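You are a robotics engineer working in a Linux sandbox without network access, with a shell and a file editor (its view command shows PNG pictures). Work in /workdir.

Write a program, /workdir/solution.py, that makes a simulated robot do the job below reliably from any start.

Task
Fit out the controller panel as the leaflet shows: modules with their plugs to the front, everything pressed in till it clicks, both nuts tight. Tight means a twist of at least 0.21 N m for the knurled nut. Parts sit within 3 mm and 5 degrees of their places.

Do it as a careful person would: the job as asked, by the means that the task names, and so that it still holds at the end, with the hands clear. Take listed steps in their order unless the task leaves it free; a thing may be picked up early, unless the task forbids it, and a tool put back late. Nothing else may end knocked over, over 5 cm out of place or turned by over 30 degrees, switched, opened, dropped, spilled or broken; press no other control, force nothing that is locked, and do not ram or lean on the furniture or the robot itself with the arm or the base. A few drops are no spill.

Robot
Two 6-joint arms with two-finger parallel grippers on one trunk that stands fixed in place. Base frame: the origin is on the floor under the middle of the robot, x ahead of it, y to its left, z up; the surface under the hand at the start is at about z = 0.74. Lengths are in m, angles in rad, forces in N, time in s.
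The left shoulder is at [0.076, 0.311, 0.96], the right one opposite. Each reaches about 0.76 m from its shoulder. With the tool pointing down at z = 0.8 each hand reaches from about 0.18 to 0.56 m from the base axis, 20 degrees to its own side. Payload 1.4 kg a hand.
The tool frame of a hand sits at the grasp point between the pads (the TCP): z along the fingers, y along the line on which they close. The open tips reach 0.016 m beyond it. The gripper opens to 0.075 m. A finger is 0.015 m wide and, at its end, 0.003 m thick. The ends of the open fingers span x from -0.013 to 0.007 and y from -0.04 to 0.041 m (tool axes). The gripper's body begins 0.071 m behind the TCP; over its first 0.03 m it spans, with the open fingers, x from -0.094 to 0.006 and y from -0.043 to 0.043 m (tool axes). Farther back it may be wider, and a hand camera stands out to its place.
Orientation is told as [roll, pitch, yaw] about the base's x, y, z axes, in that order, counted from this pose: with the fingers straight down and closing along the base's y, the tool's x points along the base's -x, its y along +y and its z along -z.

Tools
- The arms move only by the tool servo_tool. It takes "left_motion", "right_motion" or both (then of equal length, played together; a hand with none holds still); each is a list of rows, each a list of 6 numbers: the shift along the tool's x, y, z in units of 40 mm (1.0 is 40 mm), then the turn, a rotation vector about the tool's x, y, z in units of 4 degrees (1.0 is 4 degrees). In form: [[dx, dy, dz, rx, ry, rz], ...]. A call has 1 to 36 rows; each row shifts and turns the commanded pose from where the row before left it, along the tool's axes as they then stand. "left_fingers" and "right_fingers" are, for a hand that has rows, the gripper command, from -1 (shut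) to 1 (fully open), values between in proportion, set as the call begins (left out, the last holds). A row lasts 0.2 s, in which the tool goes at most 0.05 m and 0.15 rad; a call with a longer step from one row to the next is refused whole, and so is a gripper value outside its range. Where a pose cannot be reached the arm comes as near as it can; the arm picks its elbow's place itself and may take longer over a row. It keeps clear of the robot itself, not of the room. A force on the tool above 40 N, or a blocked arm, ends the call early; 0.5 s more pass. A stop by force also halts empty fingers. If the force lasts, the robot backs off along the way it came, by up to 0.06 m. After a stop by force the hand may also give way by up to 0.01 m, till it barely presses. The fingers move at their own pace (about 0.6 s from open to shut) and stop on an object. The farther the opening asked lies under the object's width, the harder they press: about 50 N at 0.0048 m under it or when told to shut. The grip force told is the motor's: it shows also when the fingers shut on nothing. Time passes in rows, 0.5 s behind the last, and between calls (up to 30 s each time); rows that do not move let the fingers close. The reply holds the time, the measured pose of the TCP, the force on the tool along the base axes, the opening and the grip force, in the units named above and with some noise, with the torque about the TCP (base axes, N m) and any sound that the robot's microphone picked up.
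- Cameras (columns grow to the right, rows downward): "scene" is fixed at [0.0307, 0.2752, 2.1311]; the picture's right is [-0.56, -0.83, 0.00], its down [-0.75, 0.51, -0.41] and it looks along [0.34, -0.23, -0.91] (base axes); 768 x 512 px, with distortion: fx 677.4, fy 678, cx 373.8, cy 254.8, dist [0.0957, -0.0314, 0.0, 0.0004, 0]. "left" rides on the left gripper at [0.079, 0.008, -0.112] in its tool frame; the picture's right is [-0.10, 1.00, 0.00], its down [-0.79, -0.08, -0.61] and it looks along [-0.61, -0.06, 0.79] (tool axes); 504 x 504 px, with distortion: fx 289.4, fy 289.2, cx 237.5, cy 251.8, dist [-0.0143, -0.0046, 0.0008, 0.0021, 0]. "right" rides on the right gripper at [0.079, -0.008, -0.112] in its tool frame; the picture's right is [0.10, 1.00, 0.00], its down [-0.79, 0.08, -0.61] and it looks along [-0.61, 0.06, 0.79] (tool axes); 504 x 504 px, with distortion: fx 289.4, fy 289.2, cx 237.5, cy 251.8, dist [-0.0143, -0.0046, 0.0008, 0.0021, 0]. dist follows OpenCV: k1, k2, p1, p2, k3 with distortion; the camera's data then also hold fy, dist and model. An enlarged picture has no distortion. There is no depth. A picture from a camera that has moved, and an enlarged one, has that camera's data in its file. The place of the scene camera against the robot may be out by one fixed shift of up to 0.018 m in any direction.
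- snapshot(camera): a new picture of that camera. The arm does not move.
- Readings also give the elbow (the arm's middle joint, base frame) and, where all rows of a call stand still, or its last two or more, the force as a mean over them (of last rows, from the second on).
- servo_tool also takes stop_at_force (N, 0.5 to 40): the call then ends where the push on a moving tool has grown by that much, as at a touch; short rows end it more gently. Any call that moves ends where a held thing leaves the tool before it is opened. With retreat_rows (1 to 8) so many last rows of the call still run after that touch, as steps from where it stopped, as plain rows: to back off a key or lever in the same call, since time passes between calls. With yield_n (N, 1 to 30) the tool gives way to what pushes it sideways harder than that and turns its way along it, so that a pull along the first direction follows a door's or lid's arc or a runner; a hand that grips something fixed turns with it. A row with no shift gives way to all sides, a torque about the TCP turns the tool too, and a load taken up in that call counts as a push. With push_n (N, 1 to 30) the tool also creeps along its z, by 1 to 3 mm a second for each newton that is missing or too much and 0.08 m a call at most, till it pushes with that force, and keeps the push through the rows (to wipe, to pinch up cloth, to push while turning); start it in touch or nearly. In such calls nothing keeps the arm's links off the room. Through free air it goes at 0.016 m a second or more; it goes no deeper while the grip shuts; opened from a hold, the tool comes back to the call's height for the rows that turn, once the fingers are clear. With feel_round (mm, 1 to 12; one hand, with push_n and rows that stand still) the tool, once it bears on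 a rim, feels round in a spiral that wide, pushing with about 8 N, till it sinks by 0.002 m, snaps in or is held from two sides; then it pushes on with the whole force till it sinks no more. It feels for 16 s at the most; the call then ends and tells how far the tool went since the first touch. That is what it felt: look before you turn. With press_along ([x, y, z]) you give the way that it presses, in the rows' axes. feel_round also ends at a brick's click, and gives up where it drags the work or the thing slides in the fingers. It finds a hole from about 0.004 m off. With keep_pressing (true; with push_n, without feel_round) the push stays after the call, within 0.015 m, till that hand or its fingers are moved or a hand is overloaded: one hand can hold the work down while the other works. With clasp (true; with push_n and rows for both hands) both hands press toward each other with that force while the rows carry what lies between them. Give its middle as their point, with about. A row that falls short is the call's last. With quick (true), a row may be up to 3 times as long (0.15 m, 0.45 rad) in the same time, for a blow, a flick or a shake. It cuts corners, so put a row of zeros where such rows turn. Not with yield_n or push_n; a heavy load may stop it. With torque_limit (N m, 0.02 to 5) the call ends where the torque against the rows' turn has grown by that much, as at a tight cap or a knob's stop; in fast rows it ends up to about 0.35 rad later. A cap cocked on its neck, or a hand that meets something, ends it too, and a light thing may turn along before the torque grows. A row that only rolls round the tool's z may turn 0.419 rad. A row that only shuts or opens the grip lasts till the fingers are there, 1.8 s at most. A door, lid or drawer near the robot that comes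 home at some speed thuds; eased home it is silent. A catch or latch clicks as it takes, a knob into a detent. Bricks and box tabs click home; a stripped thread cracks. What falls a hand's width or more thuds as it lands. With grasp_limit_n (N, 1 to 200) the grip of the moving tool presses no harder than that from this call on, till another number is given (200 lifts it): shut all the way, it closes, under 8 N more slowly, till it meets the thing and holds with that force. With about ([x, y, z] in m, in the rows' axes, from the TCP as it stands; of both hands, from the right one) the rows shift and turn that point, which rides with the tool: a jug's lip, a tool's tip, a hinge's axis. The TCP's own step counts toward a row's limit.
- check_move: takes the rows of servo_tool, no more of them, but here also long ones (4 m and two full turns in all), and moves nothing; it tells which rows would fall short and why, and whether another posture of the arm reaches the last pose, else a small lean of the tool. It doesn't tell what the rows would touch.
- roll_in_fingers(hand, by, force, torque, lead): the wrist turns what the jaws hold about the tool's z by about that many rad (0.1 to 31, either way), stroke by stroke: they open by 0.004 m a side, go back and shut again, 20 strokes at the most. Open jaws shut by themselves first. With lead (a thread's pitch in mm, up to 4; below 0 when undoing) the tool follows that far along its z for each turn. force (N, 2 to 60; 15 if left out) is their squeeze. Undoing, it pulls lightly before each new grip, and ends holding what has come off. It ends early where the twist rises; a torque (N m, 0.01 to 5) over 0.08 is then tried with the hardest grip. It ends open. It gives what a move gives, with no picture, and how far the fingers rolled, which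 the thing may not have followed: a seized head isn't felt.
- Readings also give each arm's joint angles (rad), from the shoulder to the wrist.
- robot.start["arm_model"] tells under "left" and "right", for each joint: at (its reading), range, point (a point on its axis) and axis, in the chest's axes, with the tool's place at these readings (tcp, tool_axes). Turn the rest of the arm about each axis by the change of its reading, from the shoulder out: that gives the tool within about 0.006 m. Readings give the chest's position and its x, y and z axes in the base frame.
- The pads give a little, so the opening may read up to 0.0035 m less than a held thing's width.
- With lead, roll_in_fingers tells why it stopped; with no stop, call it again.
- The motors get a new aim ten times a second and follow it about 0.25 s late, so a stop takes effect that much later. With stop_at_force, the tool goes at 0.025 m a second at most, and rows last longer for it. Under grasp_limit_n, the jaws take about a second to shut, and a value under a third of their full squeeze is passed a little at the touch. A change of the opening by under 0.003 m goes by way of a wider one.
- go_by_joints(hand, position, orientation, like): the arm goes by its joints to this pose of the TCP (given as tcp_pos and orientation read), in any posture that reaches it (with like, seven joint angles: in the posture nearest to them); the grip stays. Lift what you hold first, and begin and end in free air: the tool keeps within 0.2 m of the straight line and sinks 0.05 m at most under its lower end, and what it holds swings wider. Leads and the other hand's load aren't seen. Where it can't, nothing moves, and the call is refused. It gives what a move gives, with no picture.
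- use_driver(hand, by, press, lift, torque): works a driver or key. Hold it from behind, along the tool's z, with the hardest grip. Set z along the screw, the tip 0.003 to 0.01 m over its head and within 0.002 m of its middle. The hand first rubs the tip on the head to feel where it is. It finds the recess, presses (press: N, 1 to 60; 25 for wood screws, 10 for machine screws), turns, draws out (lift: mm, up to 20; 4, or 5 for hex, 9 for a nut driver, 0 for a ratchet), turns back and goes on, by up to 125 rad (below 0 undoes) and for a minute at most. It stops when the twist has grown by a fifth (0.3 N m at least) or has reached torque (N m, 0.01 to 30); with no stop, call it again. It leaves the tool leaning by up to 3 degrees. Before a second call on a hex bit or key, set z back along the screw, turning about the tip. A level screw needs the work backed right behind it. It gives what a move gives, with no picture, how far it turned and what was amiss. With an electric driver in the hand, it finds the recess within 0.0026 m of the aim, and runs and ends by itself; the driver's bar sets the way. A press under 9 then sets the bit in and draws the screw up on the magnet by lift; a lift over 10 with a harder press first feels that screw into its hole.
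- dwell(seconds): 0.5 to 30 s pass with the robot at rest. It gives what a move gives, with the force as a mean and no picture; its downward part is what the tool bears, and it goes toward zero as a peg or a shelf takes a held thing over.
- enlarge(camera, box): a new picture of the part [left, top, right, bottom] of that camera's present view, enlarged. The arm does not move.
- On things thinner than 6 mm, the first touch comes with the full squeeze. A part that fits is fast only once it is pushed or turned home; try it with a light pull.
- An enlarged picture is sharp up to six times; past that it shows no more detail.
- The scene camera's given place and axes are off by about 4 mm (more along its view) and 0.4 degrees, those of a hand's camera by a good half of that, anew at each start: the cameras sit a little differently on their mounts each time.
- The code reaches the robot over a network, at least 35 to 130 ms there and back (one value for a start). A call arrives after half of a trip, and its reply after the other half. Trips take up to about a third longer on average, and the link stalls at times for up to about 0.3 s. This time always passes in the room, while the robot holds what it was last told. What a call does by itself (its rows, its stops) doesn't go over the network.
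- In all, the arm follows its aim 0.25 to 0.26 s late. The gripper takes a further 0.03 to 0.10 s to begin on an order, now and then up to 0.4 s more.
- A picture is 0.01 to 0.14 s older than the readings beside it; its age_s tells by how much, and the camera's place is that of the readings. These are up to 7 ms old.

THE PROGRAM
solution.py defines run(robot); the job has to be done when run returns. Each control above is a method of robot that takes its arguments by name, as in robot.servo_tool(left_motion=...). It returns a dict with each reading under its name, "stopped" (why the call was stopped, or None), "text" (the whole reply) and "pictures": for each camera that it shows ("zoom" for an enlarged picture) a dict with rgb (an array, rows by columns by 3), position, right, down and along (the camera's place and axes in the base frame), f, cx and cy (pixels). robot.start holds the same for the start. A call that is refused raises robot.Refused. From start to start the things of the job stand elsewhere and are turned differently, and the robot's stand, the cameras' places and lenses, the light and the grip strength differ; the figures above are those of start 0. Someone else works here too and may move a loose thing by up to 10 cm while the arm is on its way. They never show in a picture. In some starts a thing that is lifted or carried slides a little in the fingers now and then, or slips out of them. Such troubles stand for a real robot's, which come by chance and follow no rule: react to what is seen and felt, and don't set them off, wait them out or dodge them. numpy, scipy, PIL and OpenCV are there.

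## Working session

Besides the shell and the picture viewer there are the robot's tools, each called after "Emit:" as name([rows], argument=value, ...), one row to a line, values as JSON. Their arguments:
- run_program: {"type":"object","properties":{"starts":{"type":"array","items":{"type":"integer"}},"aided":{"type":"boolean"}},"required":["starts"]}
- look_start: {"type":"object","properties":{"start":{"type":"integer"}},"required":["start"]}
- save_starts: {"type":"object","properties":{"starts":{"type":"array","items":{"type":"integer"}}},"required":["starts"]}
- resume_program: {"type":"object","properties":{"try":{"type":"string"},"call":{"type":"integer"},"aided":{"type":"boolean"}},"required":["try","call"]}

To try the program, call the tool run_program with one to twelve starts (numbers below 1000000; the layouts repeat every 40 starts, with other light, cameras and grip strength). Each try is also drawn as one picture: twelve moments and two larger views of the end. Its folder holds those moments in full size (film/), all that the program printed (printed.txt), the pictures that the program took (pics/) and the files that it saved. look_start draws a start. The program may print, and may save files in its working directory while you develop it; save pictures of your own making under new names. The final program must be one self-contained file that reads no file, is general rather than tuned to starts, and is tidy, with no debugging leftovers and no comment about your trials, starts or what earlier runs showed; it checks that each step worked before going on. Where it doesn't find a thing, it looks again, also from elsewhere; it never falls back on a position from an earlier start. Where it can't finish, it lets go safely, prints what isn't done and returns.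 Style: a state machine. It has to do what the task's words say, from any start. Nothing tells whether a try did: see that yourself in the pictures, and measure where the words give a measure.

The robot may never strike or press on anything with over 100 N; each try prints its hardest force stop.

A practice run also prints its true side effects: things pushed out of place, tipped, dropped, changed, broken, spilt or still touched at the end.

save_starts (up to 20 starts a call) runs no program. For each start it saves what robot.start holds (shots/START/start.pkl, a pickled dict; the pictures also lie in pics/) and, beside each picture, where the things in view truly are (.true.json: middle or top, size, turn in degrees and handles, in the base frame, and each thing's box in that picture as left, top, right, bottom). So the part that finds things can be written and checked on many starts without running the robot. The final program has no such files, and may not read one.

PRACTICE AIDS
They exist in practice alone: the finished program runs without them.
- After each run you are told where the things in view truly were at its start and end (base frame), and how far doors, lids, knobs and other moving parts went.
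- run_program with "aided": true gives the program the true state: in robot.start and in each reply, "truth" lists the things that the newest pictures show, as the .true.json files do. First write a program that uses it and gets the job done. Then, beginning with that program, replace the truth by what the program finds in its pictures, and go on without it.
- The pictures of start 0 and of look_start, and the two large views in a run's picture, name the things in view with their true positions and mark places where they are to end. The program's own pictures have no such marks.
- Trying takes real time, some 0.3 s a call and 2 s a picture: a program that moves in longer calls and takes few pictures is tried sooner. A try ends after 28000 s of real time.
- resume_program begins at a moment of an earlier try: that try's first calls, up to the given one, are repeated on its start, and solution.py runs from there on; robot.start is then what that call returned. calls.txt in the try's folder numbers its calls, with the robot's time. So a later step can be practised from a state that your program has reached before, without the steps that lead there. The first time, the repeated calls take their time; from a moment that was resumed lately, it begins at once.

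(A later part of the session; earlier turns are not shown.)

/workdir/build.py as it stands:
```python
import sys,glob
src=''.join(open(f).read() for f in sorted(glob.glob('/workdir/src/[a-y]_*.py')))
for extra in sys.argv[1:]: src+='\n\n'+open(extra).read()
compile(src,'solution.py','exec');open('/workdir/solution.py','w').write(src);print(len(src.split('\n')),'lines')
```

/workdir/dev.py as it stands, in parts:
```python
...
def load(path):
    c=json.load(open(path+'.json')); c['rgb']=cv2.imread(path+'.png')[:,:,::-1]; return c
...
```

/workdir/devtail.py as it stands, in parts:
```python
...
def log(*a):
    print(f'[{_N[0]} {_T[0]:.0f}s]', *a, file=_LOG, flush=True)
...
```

Emit:
run_program(starts=[10,17,28,30,35,39,57,67,70,79], aided=true)

```text
start 10: the program ran to its end; ended at 192 s after 116 calls; force stops 0; side effects: none; picture: runs/035_start10/film.png
truly, at the start (base frame, m): hold-down bar middle [0.697, -0.254, 0.749], turned -83.0 degrees; power module middle [0.55, 0.241, 0.772], turned -108.0 degrees; processor module middle [0.69, 0.374, 0.772], turned -77.0 degrees; safety module middle [0.564, 0.387, 0.772], turned -82.0 degrees; input module middle [0.69, 0.257, 0.772], turned -69.0 degrees; output module middle [0.539, 0.323, 0.772], turned -111.0 degrees; terminal plug middle [0.48, 0.363, 0.754], turned -90.0 degrees; terminal plug middle [0.48, 0.287, 0.754], turned -90.0 degrees; terminal plug middle [0.48, 0.401, 0.754], turned -90.0 degrees; terminal plug middle [0.48, 0.325, 0.754], turned -90.0 degrees; terminal plug middle [0.48, 0.249, 0.754], turned -90.0 degrees; plug-in relay middle [0.427, -0.157, 0.76], turned -90.0 degrees; plug-in relay middle [0.387, -0.112, 0.76], turned -77.0 degrees;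 plug-in relay middle [0.413, -0.295, 0.76], turned -79.0 degrees; plug-in relay middle [0.46, -0.331, 0.76], turned -96.0 degrees; blade fuse middle [0.565, -0.225, 0.759], turned -90.0 degrees
truly, at the end (base frame, m): hold-down bar middle [0.526, 0.08, 0.798], turned -90.0 degrees; power module middle [0.55, 0.241, 0.772], turned -108.0 degrees; processor module middle [0.69, 0.374, 0.772], turned -77.0 degrees; safety module middle [0.564, 0.387, 0.772], turned -82.0 degrees; input module middle [0.69, 0.257, 0.772], turned -69.0 degrees; output module middle [0.539, 0.323, 0.772], turned -111.0 degrees; terminal plug middle [0.48, 0.363, 0.754], turned -90.0 degrees; terminal plug middle [0.48, 0.287, 0.754], turned -90.0 degrees; terminal plug middle [0.48, 0.401, 0.754], turned -90.0 degrees; terminal plug middle [0.48, 0.325, 0.754], turned -90.0 degrees; terminal plug middle [0.48, 0.249, 0.754], turned -90.0 degrees; plug-in relay middle [0.427, -0.157, 0.76], turned -90.0 degrees; plug-in relay middle [0.387, -0.112, 0.76], turned -77.0 degrees; plug-in relay middle [0.413, -0.295, 0.76], turned -79.0 degrees; plug-in relay middle [0.46, -0.331, 0.76], turned -96.0 degrees; blade fuse middle [0.565, -0.225, 0.759], turned -90.0 degrees
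The panel is fitted out.

start 17: the program ran to its end; ended at 183 s after 113 calls; force stops 0; side effects: none; picture: runs/035_start17/film.png
truly, at the start (base frame, m): hold-down bar middle [0.692, -0.277, 0.749], turned -101.0 degrees; power module middle [0.574, 0.262, 0.772], turned -84.0 degrees; processor module middle [0.658, 0.337, 0.772], turned -91.0 degrees; safety module middle [0.668, 0.404, 0.772], turned -114.0 degrees; input module middle [0.654, 0.287, 0.772], turned -97.0 degrees; output module middle [0.546, 0.331, 0.772], turned -79.0 degrees; terminal plug middle [0.48, 0.363, 0.754], turned -90.0 degrees; terminal plug middle [0.48, 0.287, 0.754], turned -90.0 degrees; terminal plug middle [0.48, 0.401, 0.754], turned -90.0 degrees; terminal plug middle [0.48, 0.325, 0.754], turned -90.0 degrees; terminal plug middle [0.48, 0.249, 0.754], turned -90.0 degrees; plug-in relay middle [0.426, -0.102, 0.76], turned -68.0 degrees; plug-in relay middle [0.481, -0.234, 0.76], turned -66.0 degrees; plug-in relay middle [0.449, -0.172, 0.76], turned -53.0 degrees; plug-in relay middle [0.353, -0.233, 0.76], turned -49.0 degrees; blade fuse middle [0.565, -0.225, 0.759], turned -90.0 degrees
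truly, at the end (base frame, m): hold-down bar middle [0.526, 0.08, 0.798], turned -90.0 degrees; power module middle [0.574, 0.262, 0.772], turned -84.0 degrees; processor module middle [0.658, 0.337, 0.772], turned -91.0 degrees; safety module middle [0.668, 0.404, 0.772], turned -114.0 degrees; input module middle [0.654, 0.287, 0.772], turned -97.0 degrees; output module middle [0.546, 0.331, 0.772], turned -79.0 degrees; terminal plug middle [0.48, 0.363, 0.754], turned -90.0 degrees; terminal plug middle [0.48, 0.287, 0.754], turned -90.0 degrees; terminal plug middle [0.48, 0.401, 0.754], turned -90.0 degrees; terminal plug middle [0.48, 0.325, 0.754], turned -90.0 degrees; terminal plug middle [0.48, 0.249, 0.754], turned -90.0 degrees; plug-in relay middle [0.426, -0.102, 0.76], turned -68.0 degrees; plug-in relay middle [0.481, -0.234, 0.76], turned -66.0 degrees; plug-in relay middle [0.449, -0.172, 0.76], turned -53.0 degrees; plug-in relay middle [0.353, -0.233, 0.76], turned -49.0 degrees; blade fuse middle [0.565, -0.225, 0.759], turned -90.0 degrees
The panel is fitted out.

start 28: the program ran to its end; ended at 232 s after 142 calls; force stops 0; side effects: none; picture: runs/035_start28/film.png
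truly, at the start (base frame, m): hold-down bar middle [0.627, -0.234, 0.749], turned -92.0 degrees; power module middle [0.563, 0.255, 0.772], turned -76.0 degrees; processor module middle [0.651, 0.351, 0.772], turned -101.0 degrees; safety module middle [0.567, 0.43, 0.772], turned -117.0 degrees; input module middle [0.694, 0.208, 0.772], turned -115.0 degrees; output module middle [0.662, 0.284, 0.772], turned -101.0 degrees; terminal plug middle [0.48, 0.363, 0.754], turned -90.0 degrees; terminal plug middle [0.48, 0.287, 0.754], turned -90.0 degrees; terminal plug middle [0.48, 0.401, 0.754], turned -90.0 degrees; terminal plug middle [0.48, 0.325, 0.754], turned -90.0 degrees; terminal plug middle [0.48, 0.249, 0.754], turned -90.0 degrees; plug-in relay middle [0.398, -0.111, 0.76], turned -103.0 degrees; plug-in relay middle [0.38, -0.218, 0.76], turned -86.0 degrees; plug-in relay middle [0.454, -0.234, 0.76], turned -101.0 degrees; plug-in relay middle [0.563, -0.371, 0.76], turned -73.0 degrees; blade fuse middle [0.565, -0.225, 0.759], turned -90.0 degrees
truly, at the end (base frame, m): hold-down bar middle [0.526, 0.082, 0.798], turned 90.0 degrees; power module middle [0.563, 0.255, 0.772], turned -76.0 degrees; processor module middle [0.651, 0.351, 0.772], turned -101.0 degrees; safety module middle [0.567, 0.43, 0.772], turned -117.0 degrees; input module middle [0.694, 0.208, 0.772], turned -115.0 degrees; output module middle [0.662, 0.284, 0.772], turned -101.0 degrees; terminal plug middle [0.48, 0.363, 0.754], turned -90.0 degrees; terminal plug middle [0.48, 0.287, 0.754], turned -90.0 degrees; terminal plug middle [0.48, 0.401, 0.754], turned -90.0 degrees; terminal plug middle [0.48, 0.325, 0.754], turned -90.0 degrees; terminal plug middle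 [0.48, 0.249, 0.754], turned -90.0 degrees; plug-in relay middle [0.398, -0.111, 0.76], turned -103.0 degrees; plug-in relay middle [0.38, -0.218, 0.76], turned -86.0 degrees; plug-in relay middle [0.454, -0.234, 0.76], turned -101.0 degrees; plug-in relay middle [0.563, -0.371, 0.76], turned -73.0 degrees; blade fuse middle [0.565, -0.225, 0.759], turned -90.0 degrees
The panel is fitted out.

start 30: the program ran to its end; ended at 185 s after 113 calls; force stops 0; side effects: none; picture: runs/035_start30/film.png
truly, at the start (base frame, m): hold-down bar middle [0.694, -0.234, 0.75], turned -81.0 degrees; power module middle [0.556, 0.239, 0.772], turned -76.0 degrees; processor module middle [0.747, 0.282, 0.772], turned -76.0 degrees; safety module middle [0.587, 0.367, 0.772], turned -79.0 degrees; input module middle [0.664, 0.285, 0.772], turned -75.0 degrees; output module middle [0.579, 0.294, 0.772], turned -92.0 degrees; terminal plug middle [0.48, 0.363, 0.754], turned -90.0 degrees; terminal plug middle [0.48, 0.287, 0.754], turned -90.0 degrees; terminal plug middle [0.48, 0.401, 0.754], turned -90.0 degrees; terminal plug middle [0.48, 0.325, 0.754], turned -90.0 degrees; terminal plug middle [0.48, 0.249, 0.754], turned -90.0 degrees; plug-in relay middle [0.414, -0.091, 0.76], turned -108.0 degrees; plug-in relay middle [0.374, -0.182, 0.76], turned -56.0 degrees; plug-in relay middle [0.517, -0.285, 0.76], turned -55.0 degrees; plug-in relay middle [0.404, -0.28, 0.76], turned -95.0 degrees; blade fuse middle [0.565, -0.225, 0.759], turned -90.0 degrees
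truly, at the end (base frame, m): hold-down bar middle [0.527, 0.08, 0.798], turned -90.0 degrees; power module middle [0.556, 0.239, 0.772], turned -76.0 degrees; processor module middle [0.747, 0.282, 0.772], turned -76.0 degrees; safety module middle [0.587, 0.367, 0.772], turned -79.0 degrees; input module middle [0.664, 0.285, 0.772], turned -75.0 degrees; output module middle [0.579, 0.294, 0.772], turned -92.0 degrees; terminal plug middle [0.48, 0.363, 0.754], turned -90.0 degrees; terminal plug middle [0.48, 0.287, 0.754], turned -90.0 degrees; terminal plug middle [0.48, 0.401, 0.754], turned -90.0 degrees; terminal plug middle [0.48, 0.325, 0.754], turned -90.0 degrees; terminal plug middle [0.48, 0.249, 0.754], turned -90.0 degrees; plug-in relay middle [0.414, -0.091, 0.76], turned -108.0 degrees; plug-in relay middle [0.374, -0.182, 0.76], turned -56.0 degrees; plug-in relay middle [0.516, -0.284, 0.76], turned -49.0 degrees; plug-in relay middle [0.404, -0.28, 0.76], turned -95.0 degrees; blade fuse middle [0.565, -0.225, 0.759], turned -90.0 degrees
The panel is fitted out.

start 35: the program ran to its end; ended at 237 s after 144 calls; force stops 0; side effects: none; picture: runs/035_start35/film.png
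truly, at the start (base frame, m): hold-down bar middle [0.691, -0.2, 0.749], turned -87.0 degrees; power module middle [0.581, 0.235, 0.772], turned -62.0 degrees; processor module middle [0.756, 0.324, 0.772], turned -89.0 degrees; safety module middle [0.627, 0.37, 0.772], turned -75.0 degrees; input module middle [0.685, 0.218, 0.772], turned -114.0 degrees; output module middle [0.536, 0.316, 0.772], turned -95.0 degrees; terminal plug middle [0.48, 0.363, 0.754], turned -90.0 degrees; terminal plug middle [0.48, 0.287, 0.754], turned -90.0 degrees; terminal plug middle [0.48, 0.401, 0.754], turned -90.0 degrees; terminal plug middle [0.48, 0.325, 0.754], turned -90.0 degrees; terminal plug middle [0.48, 0.249, 0.754], turned -90.0 degrees; plug-in relay middle [0.512, -0.166, 0.76], turned -75.0 degrees; plug-in relay middle [0.434, -0.171, 0.76], turned -95.0 degrees; plug-in relay middle [0.462, -0.267, 0.76], turned -93.0 degrees; plug-in relay middle [0.38, -0.308, 0.76], turned -42.0 degrees; blade fuse middle [0.565, -0.225, 0.759], turned -90.0 degrees
truly, at the end (base frame, m): hold-down bar middle [0.526, 0.08, 0.798], turned -90.0 degrees; power module middle [0.581, 0.235, 0.772], turned -62.0 degrees; processor module middle [0.756, 0.324, 0.772], turned -89.0 degrees; safety module middle [0.627, 0.37, 0.772], turned -75.0 degrees; input module middle [0.685, 0.218, 0.772], turned -114.0 degrees; output module middle [0.536, 0.316, 0.772], turned -95.0 degrees; terminal plug middle [0.48, 0.363, 0.754], turned -90.0 degrees; terminal plug middle [0.48, 0.287, 0.754], turned -90.0 degrees; terminal plug middle [0.48, 0.401, 0.754], turned -90.0 degrees; terminal plug middle [0.48, 0.325, 0.754], turned -90.0 degrees; terminal plug middle [0.48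, 0.249, 0.754], turned -90.0 degrees; plug-in relay middle [0.512, -0.166, 0.76], turned -75.0 degrees; plug-in relay middle [0.434, -0.171, 0.76], turned -95.0 degrees; plug-in relay middle [0.462, -0.267, 0.76], turned -93.0 degrees; plug-in relay middle [0.38, -0.308, 0.76], turned -42.0 degrees; blade fuse middle [0.565, -0.225, 0.759], turned -90.0 degrees
The panel is fitted out.

start 39: the program ran to its end; ended at 187 s after 112 calls; force stops 0; side effects: none; picture: runs/035_start39/film.png
truly, at the start (base frame, m): hold-down bar middle [0.689, -0.278, 0.75], turned -103.0 degrees; power module middle [0.584, 0.242, 0.772], turned -82.0 degrees; processor module middle [0.645, 0.385, 0.772], turned -109.0 degrees; safety module middle [0.541, 0.417, 0.772], turned -75.0 degrees; input module middle [0.665, 0.305, 0.772], turned -105.0 degrees; output module middle [0.563, 0.31, 0.772], turned -103.0 degrees; terminal plug middle [0.48, 0.363, 0.754], turned -90.0 degrees; terminal plug middle [0.48, 0.401, 0.754], turned -90.0 degrees; terminal plug middle [0.48, 0.325, 0.754], turned -90.0 degrees; plug-in relay middle [0.441, -0.194, 0.76], turned -72.0 degrees; plug-in relay middle [0.391, -0.209, 0.76], turned -92.0 degrees; plug-in relay middle [0.489, -0.262, 0.76], turned -120.0 degrees; plug-in relay middle [0.391, -0.336, 0.76], turned -50.0 degrees; blade fuse middle [0.565, -0.225, 0.759], turned -90.0 degrees; blade fuse middle [0.565, -0.263, 0.759], turned -90.0 degrees; blade fuse middle [0.565, -0.187, 0.759], turned -90.0 degrees
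truly, at the end (base frame, m): hold-down bar middle [0.527, 0.08, 0.798], turned -90.0 degrees; power module middle [0.584, 0.242, 0.772], turned -82.0 degrees; processor module middle [0.645, 0.385, 0.772], turned -109.0 degrees; safety module middle [0.541, 0.417, 0.772], turned -75.0 degrees; input module middle [0.665, 0.305, 0.772], turned -105.0 degrees; output module middle [0.563, 0.31, 0.772], turned -103.0 degrees; terminal plug middle [0.48, 0.363, 0.754], turned -90.0 degrees; terminal plug middle [0.48, 0.287, 0.754], turned -90.0 degrees; terminal plug middle [0.48, 0.401, 0.754], turned -90.0 degrees; terminal plug middle [0.48, 0.325, 0.754], turned -90.0 degrees; terminal plug middle [0.48, 0.249, 0.754], turned -90.0 degrees; plug-in relay middle [0.441, -0.194, 0.76], turned -72.0 degrees; plug-in relay middle [0.391, -0.209, 0.76], turned -92.0 degrees; plug-in relay middle [0.489, -0.262, 0.76], turned -120.0 degrees; plug-in relay middle [0.391, -0.336, 0.76], turned -50.0 degrees; blade fuse middle [0.565, -0.225, 0.759], turned -90.0 degrees
The panel is fitted out.

start 57: the program ran to its end; ended at 187 s after 115 calls; force stops 0; side effects: none; picture: runs/035_start57/film.png
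truly, at the start (base frame, m): hold-down bar middle [0.692, -0.277, 0.749], turned -101.0 degrees; power module middle [0.574, 0.262, 0.772], turned -84.0 degrees; processor module middle [0.658, 0.337, 0.772], turned -91.0 degrees; safety module middle [0.668, 0.404, 0.772], turned -114.0 degrees; input module middle [0.654, 0.287, 0.772], turned -97.0 degrees; output module middle [0.546, 0.331, 0.772], turned -79.0 degrees; terminal plug middle [0.48, 0.363, 0.754], turned -90.0 degrees; terminal plug middle [0.48, 0.287, 0.754], turned -90.0 degrees; terminal plug middle [0.48, 0.401, 0.754], turned -90.0 degrees; terminal plug middle [0.48, 0.325, 0.754], turned -90.0 degrees; terminal plug middle [0.48, 0.249, 0.754], turned -90.0 degrees; plug-in relay middle [0.426, -0.102, 0.76], turned -68.0 degrees; plug-in relay middle [0.481, -0.234, 0.76], turned -66.0 degrees; plug-in relay middle [0.449, -0.172, 0.76], turned -53.0 degrees; plug-in relay middle [0.353, -0.233, 0.76], turned -49.0 degrees; blade fuse middle [0.565, -0.225, 0.759], turned -90.0 degrees
truly, at the end (base frame, m): hold-down bar middle [0.526, 0.08, 0.798], turned -90.0 degrees; power module middle [0.574, 0.262, 0.772], turned -84.0 degrees; processor module middle [0.658, 0.337, 0.772], turned -91.0 degrees; safety module middle [0.668, 0.404, 0.772], turned -114.0 degrees; input module middle [0.654, 0.287, 0.772], turned -97.0 degrees; output module middle [0.546, 0.331, 0.772], turned -79.0 degrees; terminal plug middle [0.48, 0.363, 0.754], turned -90.0 degrees; terminal plug middle [0.48, 0.287, 0.754], turned -90.0 degrees; terminal plug middle [0.48, 0.401, 0.754], turned -90.0 degrees; terminal plug middle [0.48, 0.325, 0.754], turned -90.0 degrees; terminal plug middle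 [0.48, 0.249, 0.754], turned -90.0 degrees; plug-in relay middle [0.426, -0.102, 0.76], turned -68.0 degrees; plug-in relay middle [0.481, -0.234, 0.76], turned -66.0 degrees; plug-in relay middle [0.449, -0.172, 0.76], turned -53.0 degrees; plug-in relay middle [0.353, -0.233, 0.76], turned -49.0 degrees; blade fuse middle [0.565, -0.225, 0.759], turned -90.0 degrees
The panel is fitted out.

start 67: the program ran to its end; ended at 181 s after 114 calls; force stops 0; side effects: none; picture: runs/035_start67/film.png
truly, at the start (base frame, m): hold-down bar middle [0.677, -0.236, 0.754], turned -86.0 degrees; power module middle [0.561, 0.249, 0.772], turned -95.0 degrees; processor module middle [0.669, 0.378, 0.772], turned -87.0 degrees; safety module middle [0.58, 0.413, 0.772], turned -61.0 degrees; input module middle [0.784, 0.179, 0.772], turned -54.0 degrees; output module middle [0.57, 0.318, 0.772], turned -86.0 degrees; terminal plug middle [0.48, 0.363, 0.754], turned -90.0 degrees; terminal plug middle [0.48, 0.287, 0.754], turned -90.0 degrees; terminal plug middle [0.48, 0.401, 0.754], turned -90.0 degrees; terminal plug middle [0.48, 0.325, 0.754], turned -90.0 degrees; terminal plug middle [0.48, 0.249, 0.754], turned -90.0 degrees; plug-in relay middle [0.501, -0.187, 0.76], turned -71.0 degrees; plug-in relay middle [0.42, -0.165, 0.76], turned -88.0 degrees; plug-in relay middle [0.431, -0.22, 0.76], turned -116.0 degrees; plug-in relay middle [0.365, -0.249, 0.76], turned -52.0 degrees; blade fuse middle [0.565, -0.225, 0.759], turned -90.0 degrees
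truly, at the end (base frame, m): hold-down bar middle [0.526, 0.082, 0.798], turned -90.0 degrees; power module middle [0.561, 0.249, 0.772], turned -95.0 degrees; processor module middle [0.669, 0.378, 0.772], turned -87.0 degrees; safety module middle [0.58, 0.413, 0.772], turned -61.0 degrees; input module middle [0.784, 0.179, 0.772], turned -54.0 degrees; output module middle [0.57, 0.318, 0.772], turned -86.0 degrees; terminal plug middle [0.48, 0.363, 0.754], turned -90.0 degrees; terminal plug middle [0.48, 0.287, 0.754], turned -90.0 degrees; terminal plug middle [0.48, 0.401, 0.754], turned -90.0 degrees; terminal plug middle [0.48, 0.325, 0.754], turned -90.0 degrees; terminal plug middle [0.48, 0.249, 0.754], turned -90.0 degrees; plug-in relay middle [0.501, -0.187, 0.76], turned -71.0 degrees; plug-in relay middle [0.42, -0.165, 0.76], turned -88.0 degrees; plug-in relay middle [0.431, -0.22, 0.76], turned -116.0 degrees; plug-in relay middle [0.365, -0.249, 0.76], turned -52.0 degrees; blade fuse middle [0.565, -0.225, 0.759], turned -90.0 degrees
The panel is fitted out.

start 70: the program ran to its end; ended at 230 s after 141 calls; force stops 0; side effects: none; picture: runs/035_start70/film.png
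truly, at the start (base frame, m): hold-down bar middle [0.694, -0.234, 0.75], turned -81.0 degrees; power module middle [0.556, 0.239, 0.772], turned -76.0 degrees; processor module middle [0.747, 0.282, 0.772], turned -76.0 degrees; safety module middle [0.587, 0.367, 0.772], turned -79.0 degrees; input module middle [0.664, 0.285, 0.772], turned -75.0 degrees; output module middle [0.579, 0.294, 0.772], turned -92.0 degrees; terminal plug middle [0.48, 0.363, 0.754], turned -90.0 degrees; terminal plug middle [0.48, 0.287, 0.754], turned -90.0 degrees; terminal plug middle [0.48, 0.401, 0.754], turned -90.0 degrees; terminal plug middle [0.48, 0.325, 0.754], turned -90.0 degrees; terminal plug middle [0.48, 0.249, 0.754], turned -90.0 degrees; plug-in relay middle [0.414, -0.091, 0.76], turned -108.0 degrees; plug-in relay middle [0.374, -0.182, 0.76], turned -56.0 degrees; plug-in relay middle [0.517, -0.285, 0.76], turned -55.0 degrees; plug-in relay middle [0.404, -0.28, 0.76], turned -95.0 degrees; blade fuse middle [0.565, -0.225, 0.759], turned -90.0 degrees
truly, at the end (base frame, m): hold-down bar middle [0.526, 0.08, 0.798], turned -90.0 degrees; power module middle [0.556, 0.239, 0.772], turned -76.0 degrees; processor module middle [0.747, 0.282, 0.772], turned -76.0 degrees; safety module middle [0.587, 0.367, 0.772], turned -79.0 degrees; input module middle [0.664, 0.285, 0.772], turned -75.0 degrees; output module middle [0.579, 0.294, 0.772], turned -92.0 degrees; terminal plug middle [0.48, 0.363, 0.754], turned -90.0 degrees; terminal plug middle [0.48, 0.287, 0.754], turned -90.0 degrees; terminal plug middle [0.48, 0.401, 0.754], turned -90.0 degrees; terminal plug middle [0.48, 0.325, 0.754], turned -90.0 degrees; terminal plug middle [0.48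, 0.249, 0.754], turned -90.0 degrees; plug-in relay middle [0.414, -0.091, 0.76], turned -108.0 degrees; plug-in relay middle [0.374, -0.182, 0.76], turned -56.0 degrees; plug-in relay middle [0.517, -0.285, 0.76], turned -55.0 degrees; plug-in relay middle [0.404, -0.28, 0.76], turned -95.0 degrees; blade fuse middle [0.565, -0.225, 0.759], turned -90.0 degrees
The panel is fitted out.

start 79: the program ran to its end; ended at 198 s after 109 calls; force stops 0; side effects: none; picture: runs/035_start79/film.png
truly, at the start (base frame, m): hold-down bar middle [0.689, -0.278, 0.75], turned -103.0 degrees; power module middle [0.584, 0.242, 0.772], turned -82.0 degrees; processor module middle [0.645, 0.385, 0.772], turned -109.0 degrees; safety module middle [0.541, 0.417, 0.772], turned -75.0 degrees; input module middle [0.665, 0.305, 0.772], turned -105.0 degrees; output module middle [0.563, 0.31, 0.772], turned -103.0 degrees; terminal plug middle [0.48, 0.363, 0.754], turned -90.0 degrees; terminal plug middle [0.48, 0.287, 0.754], turned -90.0 degrees; terminal plug middle [0.48, 0.401, 0.754], turned -90.0 degrees; terminal plug middle [0.48, 0.325, 0.754], turned -90.0 degrees; terminal plug middle [0.48, 0.249, 0.754], turned -90.0 degrees; plug-in relay middle [0.441, -0.194, 0.76], turned -72.0 degrees; plug-in relay middle [0.391, -0.209, 0.76], turned -92.0 degrees; plug-in relay middle [0.489, -0.262, 0.76], turned -120.0 degrees; plug-in relay middle [0.391, -0.336, 0.76], turned -50.0 degrees; blade fuse middle [0.565, -0.225, 0.759], turned -90.0 degrees
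truly, at the end (base frame, m): hold-down bar middle [0.527, 0.08, 0.798], turned -90.0 degrees; power module middle [0.584, 0.242, 0.772], turned -82.0 degrees; processor module middle [0.645, 0.385, 0.772], turned -109.0 degrees; safety module middle [0.541, 0.417, 0.772], turned -75.0 degrees; input module middle [0.665, 0.305, 0.772], turned -105.0 degrees; output module middle [0.563, 0.31, 0.772], turned -103.0 degrees; terminal plug middle [0.48, 0.363, 0.754], turned -90.0 degrees; terminal plug middle [0.48, 0.287, 0.754], turned -90.0 degrees; terminal plug middle [0.48, 0.401, 0.754], turned -90.0 degrees; terminal plug middle [0.48, 0.325, 0.754], turned -90.0 degrees; terminal plug middle [0.48, 0.249, 0.754], turned -90.0 degrees; plug-in relay middle [0.441, -0.194, 0.76], turned -72.0 degrees; plug-in relay middle [0.391, -0.209, 0.76], turned -92.0 degrees; plug-in relay middle [0.489, -0.262, 0.76], turned -120.0 degrees; plug-in relay middle [0.391, -0.336, 0.76], turned -50.0 degrees; blade fuse middle [0.565, -0.225, 0.759], turned -90.0 degrees
The panel is fitted out.
```

```bash
cd /workdir; cat > q24.py <<'E'
import pickle, glob, sys
def walk(o):
    if isinstance(o, dict):
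        if 'centre' in o and 'name' in o: yield o
        else:
            for v in o.values(): yield from walk(v)
    elif isinstance(o, (list, tuple)):
        for v in o: yield from walk(v)
for d in sorted(glob.glob(f'runs/{sys.argv[1]}_start*')):
    r = pickle.load(open(d + '/rec.pkl', 'rb')); seq = []
    for o in [r['start']] + [x[2] for x in r['rec']]:
        for t in walk(o.get('truth', ())):
            if 'bar' in t['name']:
                v = t.get('tilt')
                if not seq or seq[-1] != v: seq.append(v)
    print(d, seq)
    for l in open(d + '/log.txt'):
        if ' tug ' in l or 'TROUBLE' in l or 'bar now' in l: print('    ', l.strip()[:230])
E
python q24.py 035
```

```text
runs/035_start10 [33, 24, 23, 0, 1, 3, 1, 0, 1, 0]
     [60 68s]     tug right tool [ -6.1   4.   16.1 -77.7 119.5 -23.5] hooked False spot [  0.   17.9 -12.5] way [25.8  3.2 -0. ] cost 7.0 bar [ 685.7 -245.4  745.4   25.1   28.7   94. ]
     [63 107s]     bar now [ 695.8 -245.4  745.2   26.8   30.3   93.9]
     [63 107s]     tug right tool [ -6.1   4.   16.1 -77.6 119.6 -23.6] hooked False spot [ -0.   17.4 -12.8] way [25.8  3.3 -0. ] cost 6.9 bar [ 695.8 -245.4  745.2   26.8   30.3   93.9]
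     [72 123s]     bar now [ 711.6 -244.3  745.2   26.8   30.    94.1]
     [76 127s]     tug right tool [ -6.3   4.7  15.9 -69.6 122.4 -27.7] hooked True spot [-75.9  -1.7   5. ] way [-87.3 -48.7   0. ] cost 4.1 bar [ 713.5 -243.   740.1   -1.    -1.    87.3]
     [85 146s]     bar now [ 669.1 -267.5  740.2   -1.5   -1.1   86.9]
runs/035_start17 [29, 0, 1, 2, 1, 0, 1, 0]
     [60 68s]     tug right tool [ -4.9   0.   16.8   0.  140.   -0. ] hooked False spot [-40.   18.6 -11.9] way [25.5 -5.1 -0. ] cost 7.3 bar [ 700.3 -276.6  745.5   25.5   21.4   76.7]
     [69 118s]     bar now [ 714.9 -279.4  744.8   25.1   20.7   77.4]
     [73 120s]     tug right tool [ -5.6   0.4  16.5   4.7 137.4  -1.8] hooked True spot [-75.6  -1.4   5. ] way [-56.6 -49.2   0. ] cost 5.1 bar [ 710.8 -278.7  739.9   -1.    -0.8   85.6]
     [82 138s]     bar now [ 680.3 -303.   739.9   -1.1   -1.    85.9]
runs/035_start28 [28, 0, 1, 0, 2, 0, 1, 0, 1, 0]
     [66 70s]     tug right tool [ -6.2   3.8  16.1 -79.2 118.4 -22.9] hooked False spot [ -0.   18.8 -11.5] way [-26.   1.  -0.] cost 6.9 bar [ 611.3 -236.   745.1   23.6  -25.4  -89.6]
     [75 120s]     bar now [ 598.9 -235.9  744.7   24.4  -25.   -89.4]
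     [79 124s]     tug right tool [ -4.9   0.   16.8   0.1 140.   -0. ] hooked True spot [-76.   -1.7   5. ] way [-43.4 -24.9   0. ] cost 7.4 bar [ 603.9 -235.8  738.9   -1.    -0.1   89.3]
     [88 143s]     bar now [ 580.7 -249.   738.8   -0.8   -0.8   89.8]
runs/035_start30 [37, 49, 0, 1, 0, 1, 0]
     [60 70s]     tug right tool [ -6.2   3.9  16.1 -78.7 118.8 -23.1] hooked False spot [  0.   17.  -13.2] way [25.7  4.  -0. ] cost 7.1 bar [ 679.9 -235.2  745.4   26.9   31.6   95.2]
     [69 119s]     bar now [ 702.3 -233.   745.    28.    32.3   95.1]
     [73 123s]     tug right tool [ -7.1  -0.   16.   -0.1 132.5   0. ] hooked True spot [-75.6  -1.5   5. ] way [-70.8 -70.6   0. ] cost 4.6 bar [ 704.8 -234.5  740.    -0.6   -0.6   92. ]
     [82 140s]     bar now [ 667.2 -268.6  739.9   -1.1   -1.    92.2]
runs/035_start35 [29, 0, 3, 1, 0, 1, 0]
     [60 72s]     tug right tool [ -6.2   3.9  16.1 -78.6 118.9 -23.2] hooked False spot [-20.   18.7 -11.8] way [26.   0.9 -0. ] cost 7.6 bar [ 693.2 -217.9  745.5   23.5   24.8   89.5]
     [69 121s]     bar now [ 704.5 -217.   745.4   23.2   24.1   89.4]
     [73 125s]     tug right tool [ -7.4   2.7  15.9 -85.3 110.1 -20.5] hooked True spot [78.7 -1.1  5. ] way [-24.7 -43.5   0. ] cost 9.3 bar [ 698.8 -217.2  738.4   -0.9   -1.1   92.7]
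     [82 143s]     bar now [ 688.3 -237.3  737.6   -1.3   -2.5   92.8]
     [86 148s]     tug right tool [ -7.8   4.6  15.2 -68.2 117.6 -29.8] hooked True spot [-76.6  -2.    5. ] way [-43.2 -25.1   0. ] cost 9.3 bar [ 706.  -236.   739.2    0.3   -1.   107.5]
     [95 165s]     bar now [ 683.6 -248.7  738.7   -0.6   -1.3  107.3]
     [99 169s]     tug right tool [ -5.6   0.1  16.5   1.4 137.5  -0.5] hooked True spot [-76.   -1.7   5. ] way [-87.7 -48.1   0. ] cost 8.6 bar [ 696.1 -247.3  738.5   -1.3   -0.7   89.2]
     [108 186s]     bar now [ 651.2 -271.9  738.4   -1.1   -1.1   89.5]
runs/035_start39 [36, 28, 0, 1, 0, 1, 0]
     [60 70s]     tug right tool [ -4.9   0.   16.8   0.6 140.   -0.2] hooked False spot [-40.   17.1 -13.1] way [25.3 -5.8 -0. ] cost 7.4 bar [ 693.2 -282.1  745.5   30.3   24.2   74.4]
     [69 120s]     bar now [ 710.5 -285.8  745.1   30.2   24.2   74.9]
     [73 123s]     tug right tool [ -5.6   0.5  16.5   5.5 137.4  -2.1] hooked True spot [-75.5  -1.4   5. ] way [-76.3 -64.7   0. ] cost 4.4 bar [ 706.3 -285.9  740.1   -0.8   -0.8   82.8]
     [82 141s]     bar now [ 667.8 -316.9  740.1   -1.1   -0.9   82.7]
runs/035_start57 [29, 0, 1, 0]
     [60 69s]     tug right tool [ -4.9  -0.   16.8  -0.2 140.    0.1] hooked False spot [-40.   18.7 -11.8] way [25.5 -5.  -0. ] cost 7.3 bar [ 703.4 -274.   745.4   25.5   21.4   76.9]
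     [69 118s]     bar now [ 718.4 -277.3  745.    25.4   21.    77.4]
     [73 121s]     tug right tool [ -5.6   0.4  16.5   4.4 137.4  -1.7] hooked True spot [-75.6  -1.4   5. ] way [-75.3 -65.9   0. ] cost 4.5 bar [ 715.2 -276.5  740.1   -0.7   -0.7   86.7]
     [82 138s]     bar now [ 676.2 -309.   740.2   -1.    -0.9   86.8]
runs/035_start67 [0, 4, 5, 1, 0, 1, 0, 1, 0]
runs/035_start70 [37, 36, 0, 1, 2, 1, 0, 1, 0, 1, 0]
     [60 66s]     tug right tool [ -6.2   4.   16.1 -78.  119.3 -23.4] hooked False spot [  0.  17. -13.] way [25.7  4.1 -0. ] cost 7.2 bar [ 700.8 -240.7  745.1   27.3   32.1   95.1]
     [69 116s]     bar now [ 723.2 -238.6  744.9   28.6   33.2   94.8]
     [73 120s]     tug right tool [ -5.6   4.7  16.1 -71.1 124.3 -26.3] hooked True spot [-76.2  -1.8   5. ] way [-43.5 -24.6   0. ] cost 8.5 bar [ 713.9 -240.4  739.9   -0.6   -0.7   95.7]
     [82 138s]     bar now [ 691.5 -252.6  739.9   -1.3   -0.9   95.3]
     [86 142s]     tug right tool [ -7.2   3.3  15.9 -81.5 113.4 -22.3] hooked True spot [78.9 -0.7  5. ] way [-41.6 -62.4   0. ] cost 9.4 bar [ 705.9 -256.8  740.1   -1.9   -0.1   77.5]
     [95 161s]     bar now [ 686.9 -286.8  737.2   -2.2   -2.9   78.4]
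     [99 165s]     tug right tool [ -6.3   0.7  16.3   7.2 134.8  -3. ] hooked True spot [-76.   -1.7   5. ] way [-77.9 -62.7   0. ] cost 8.7 bar [ 701.8 -303.5  739.7    0.2   -1.    98. ]
     [108 183s]     bar now [ 660.3 -334.5  739.6   -0.6   -1.2   98.6]
runs/035_start79 [36, 35, 0, 2, 1, 0, 1, 0]
     [56 84s]     tug right tool [ -4.9   0.1  16.8   1.2 140.   -0.5] hooked False spot [-40.   17.2 -13.1] way [25.3 -5.9 -0. ] cost 7.3 bar [ 677.3 -287.   745.5   30.2   24.1   74.2]
     [65 132s]     bar now [ 691.7 -289.7  745.2   30.1   24.1   74.6]
     [69 135s]     tug right tool [ -4.9   0.4  16.8   6.2 139.9  -2.3] hooked True spot [-75.9  -1.7   5. ] way [-68.1 -31.5   0. ] cost 8.4 bar [ 684.4 -288.8  740.    -1.6   -0.7   81.8]
     [78 152s]     bar now [ 651.7 -304.   739.7   -1.4   -1.3   82.5]
```

```bash
cd /workdir; python build.py; cp solution.py final_036.py; rm -rf src_036; cp -r src src_036; awk 'length>120{print FILENAME": "FNR}' solution.py; grep -n -i -E "open\(|pickle|truth|_LOG|debug|TODO|start [0-9]|trial|earlier run|practice" solution.py; python -m pyflakes solution.py 2>&1 | head; sed -n 1,30p solution.py; grep -n "print(" solution.py; python -c "import solution; print(solution.run)"; ls runs | sed 's/.*_start//' | sort -n | uniq | tr '\n' ' '
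```

```text
2884 lines
python3.13: No module named pyflakes
"""Fits out the controller panel: modules, plugs, relays, fuses, the bar and its two nuts, in the leaflet's order.

Things are found by drawing their known shapes onto the camera pictures. The hand's camera also measures the held part
against the panel, which takes out the errors of the soft arms. The class Job at the end is the state machine:

    survey > calibrate > take_stock > tour > choose > ... > finish

and from choose, for each part:

    plan > approach > pick > carry > hover > land (> adjust > land) > push > let_go > check (> press) > fitted
    a nut goes on from let_go by reach_nut > screw > tighten > fitted
    what has clicked in is later pressed flat once more: settle

What isn't where it was is sought again (look_around, find); what is gripped badly is put down and taken anew
(set_down); a move that is cut short leads to recover.
"""
import collections
import contextlib
import dataclasses
import functools
import itertools

import cv2
import numpy as np
from scipy import ndimage
from scipy.spatial import ConvexHull
from scipy.spatial.transform import Rotation

MM = 1e-3
DEG = np.pi / 180
2123:                print(f"{state.__name__}: {trouble}")
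2688:            print(f"The {part.name} has clicked in, but couldn't be pressed flat.")
2793:        print(f"A nut stands a twist that reads {twist:.2f} N m.")
2869:            print("Not done:", ", ".join(part.name for part in self.waiting))
2871:            print("The panel is fitted out.")
<function run at 0x7f1c042f4a40>
0 1 2 3 4 5 6 7 8 9 10 11 12 13 14 15 16 17 18 19 20 21 22 23 24 25 26 27 28 29 30 31 32 33 34 35 36 37 38 39 43 56 57 60 63 67 70 79 86 88 89 96 99 121 122 123 125 126 128 130 132 135 137 138 139 161 162 164 165 170 172 173 174 177 179 
```

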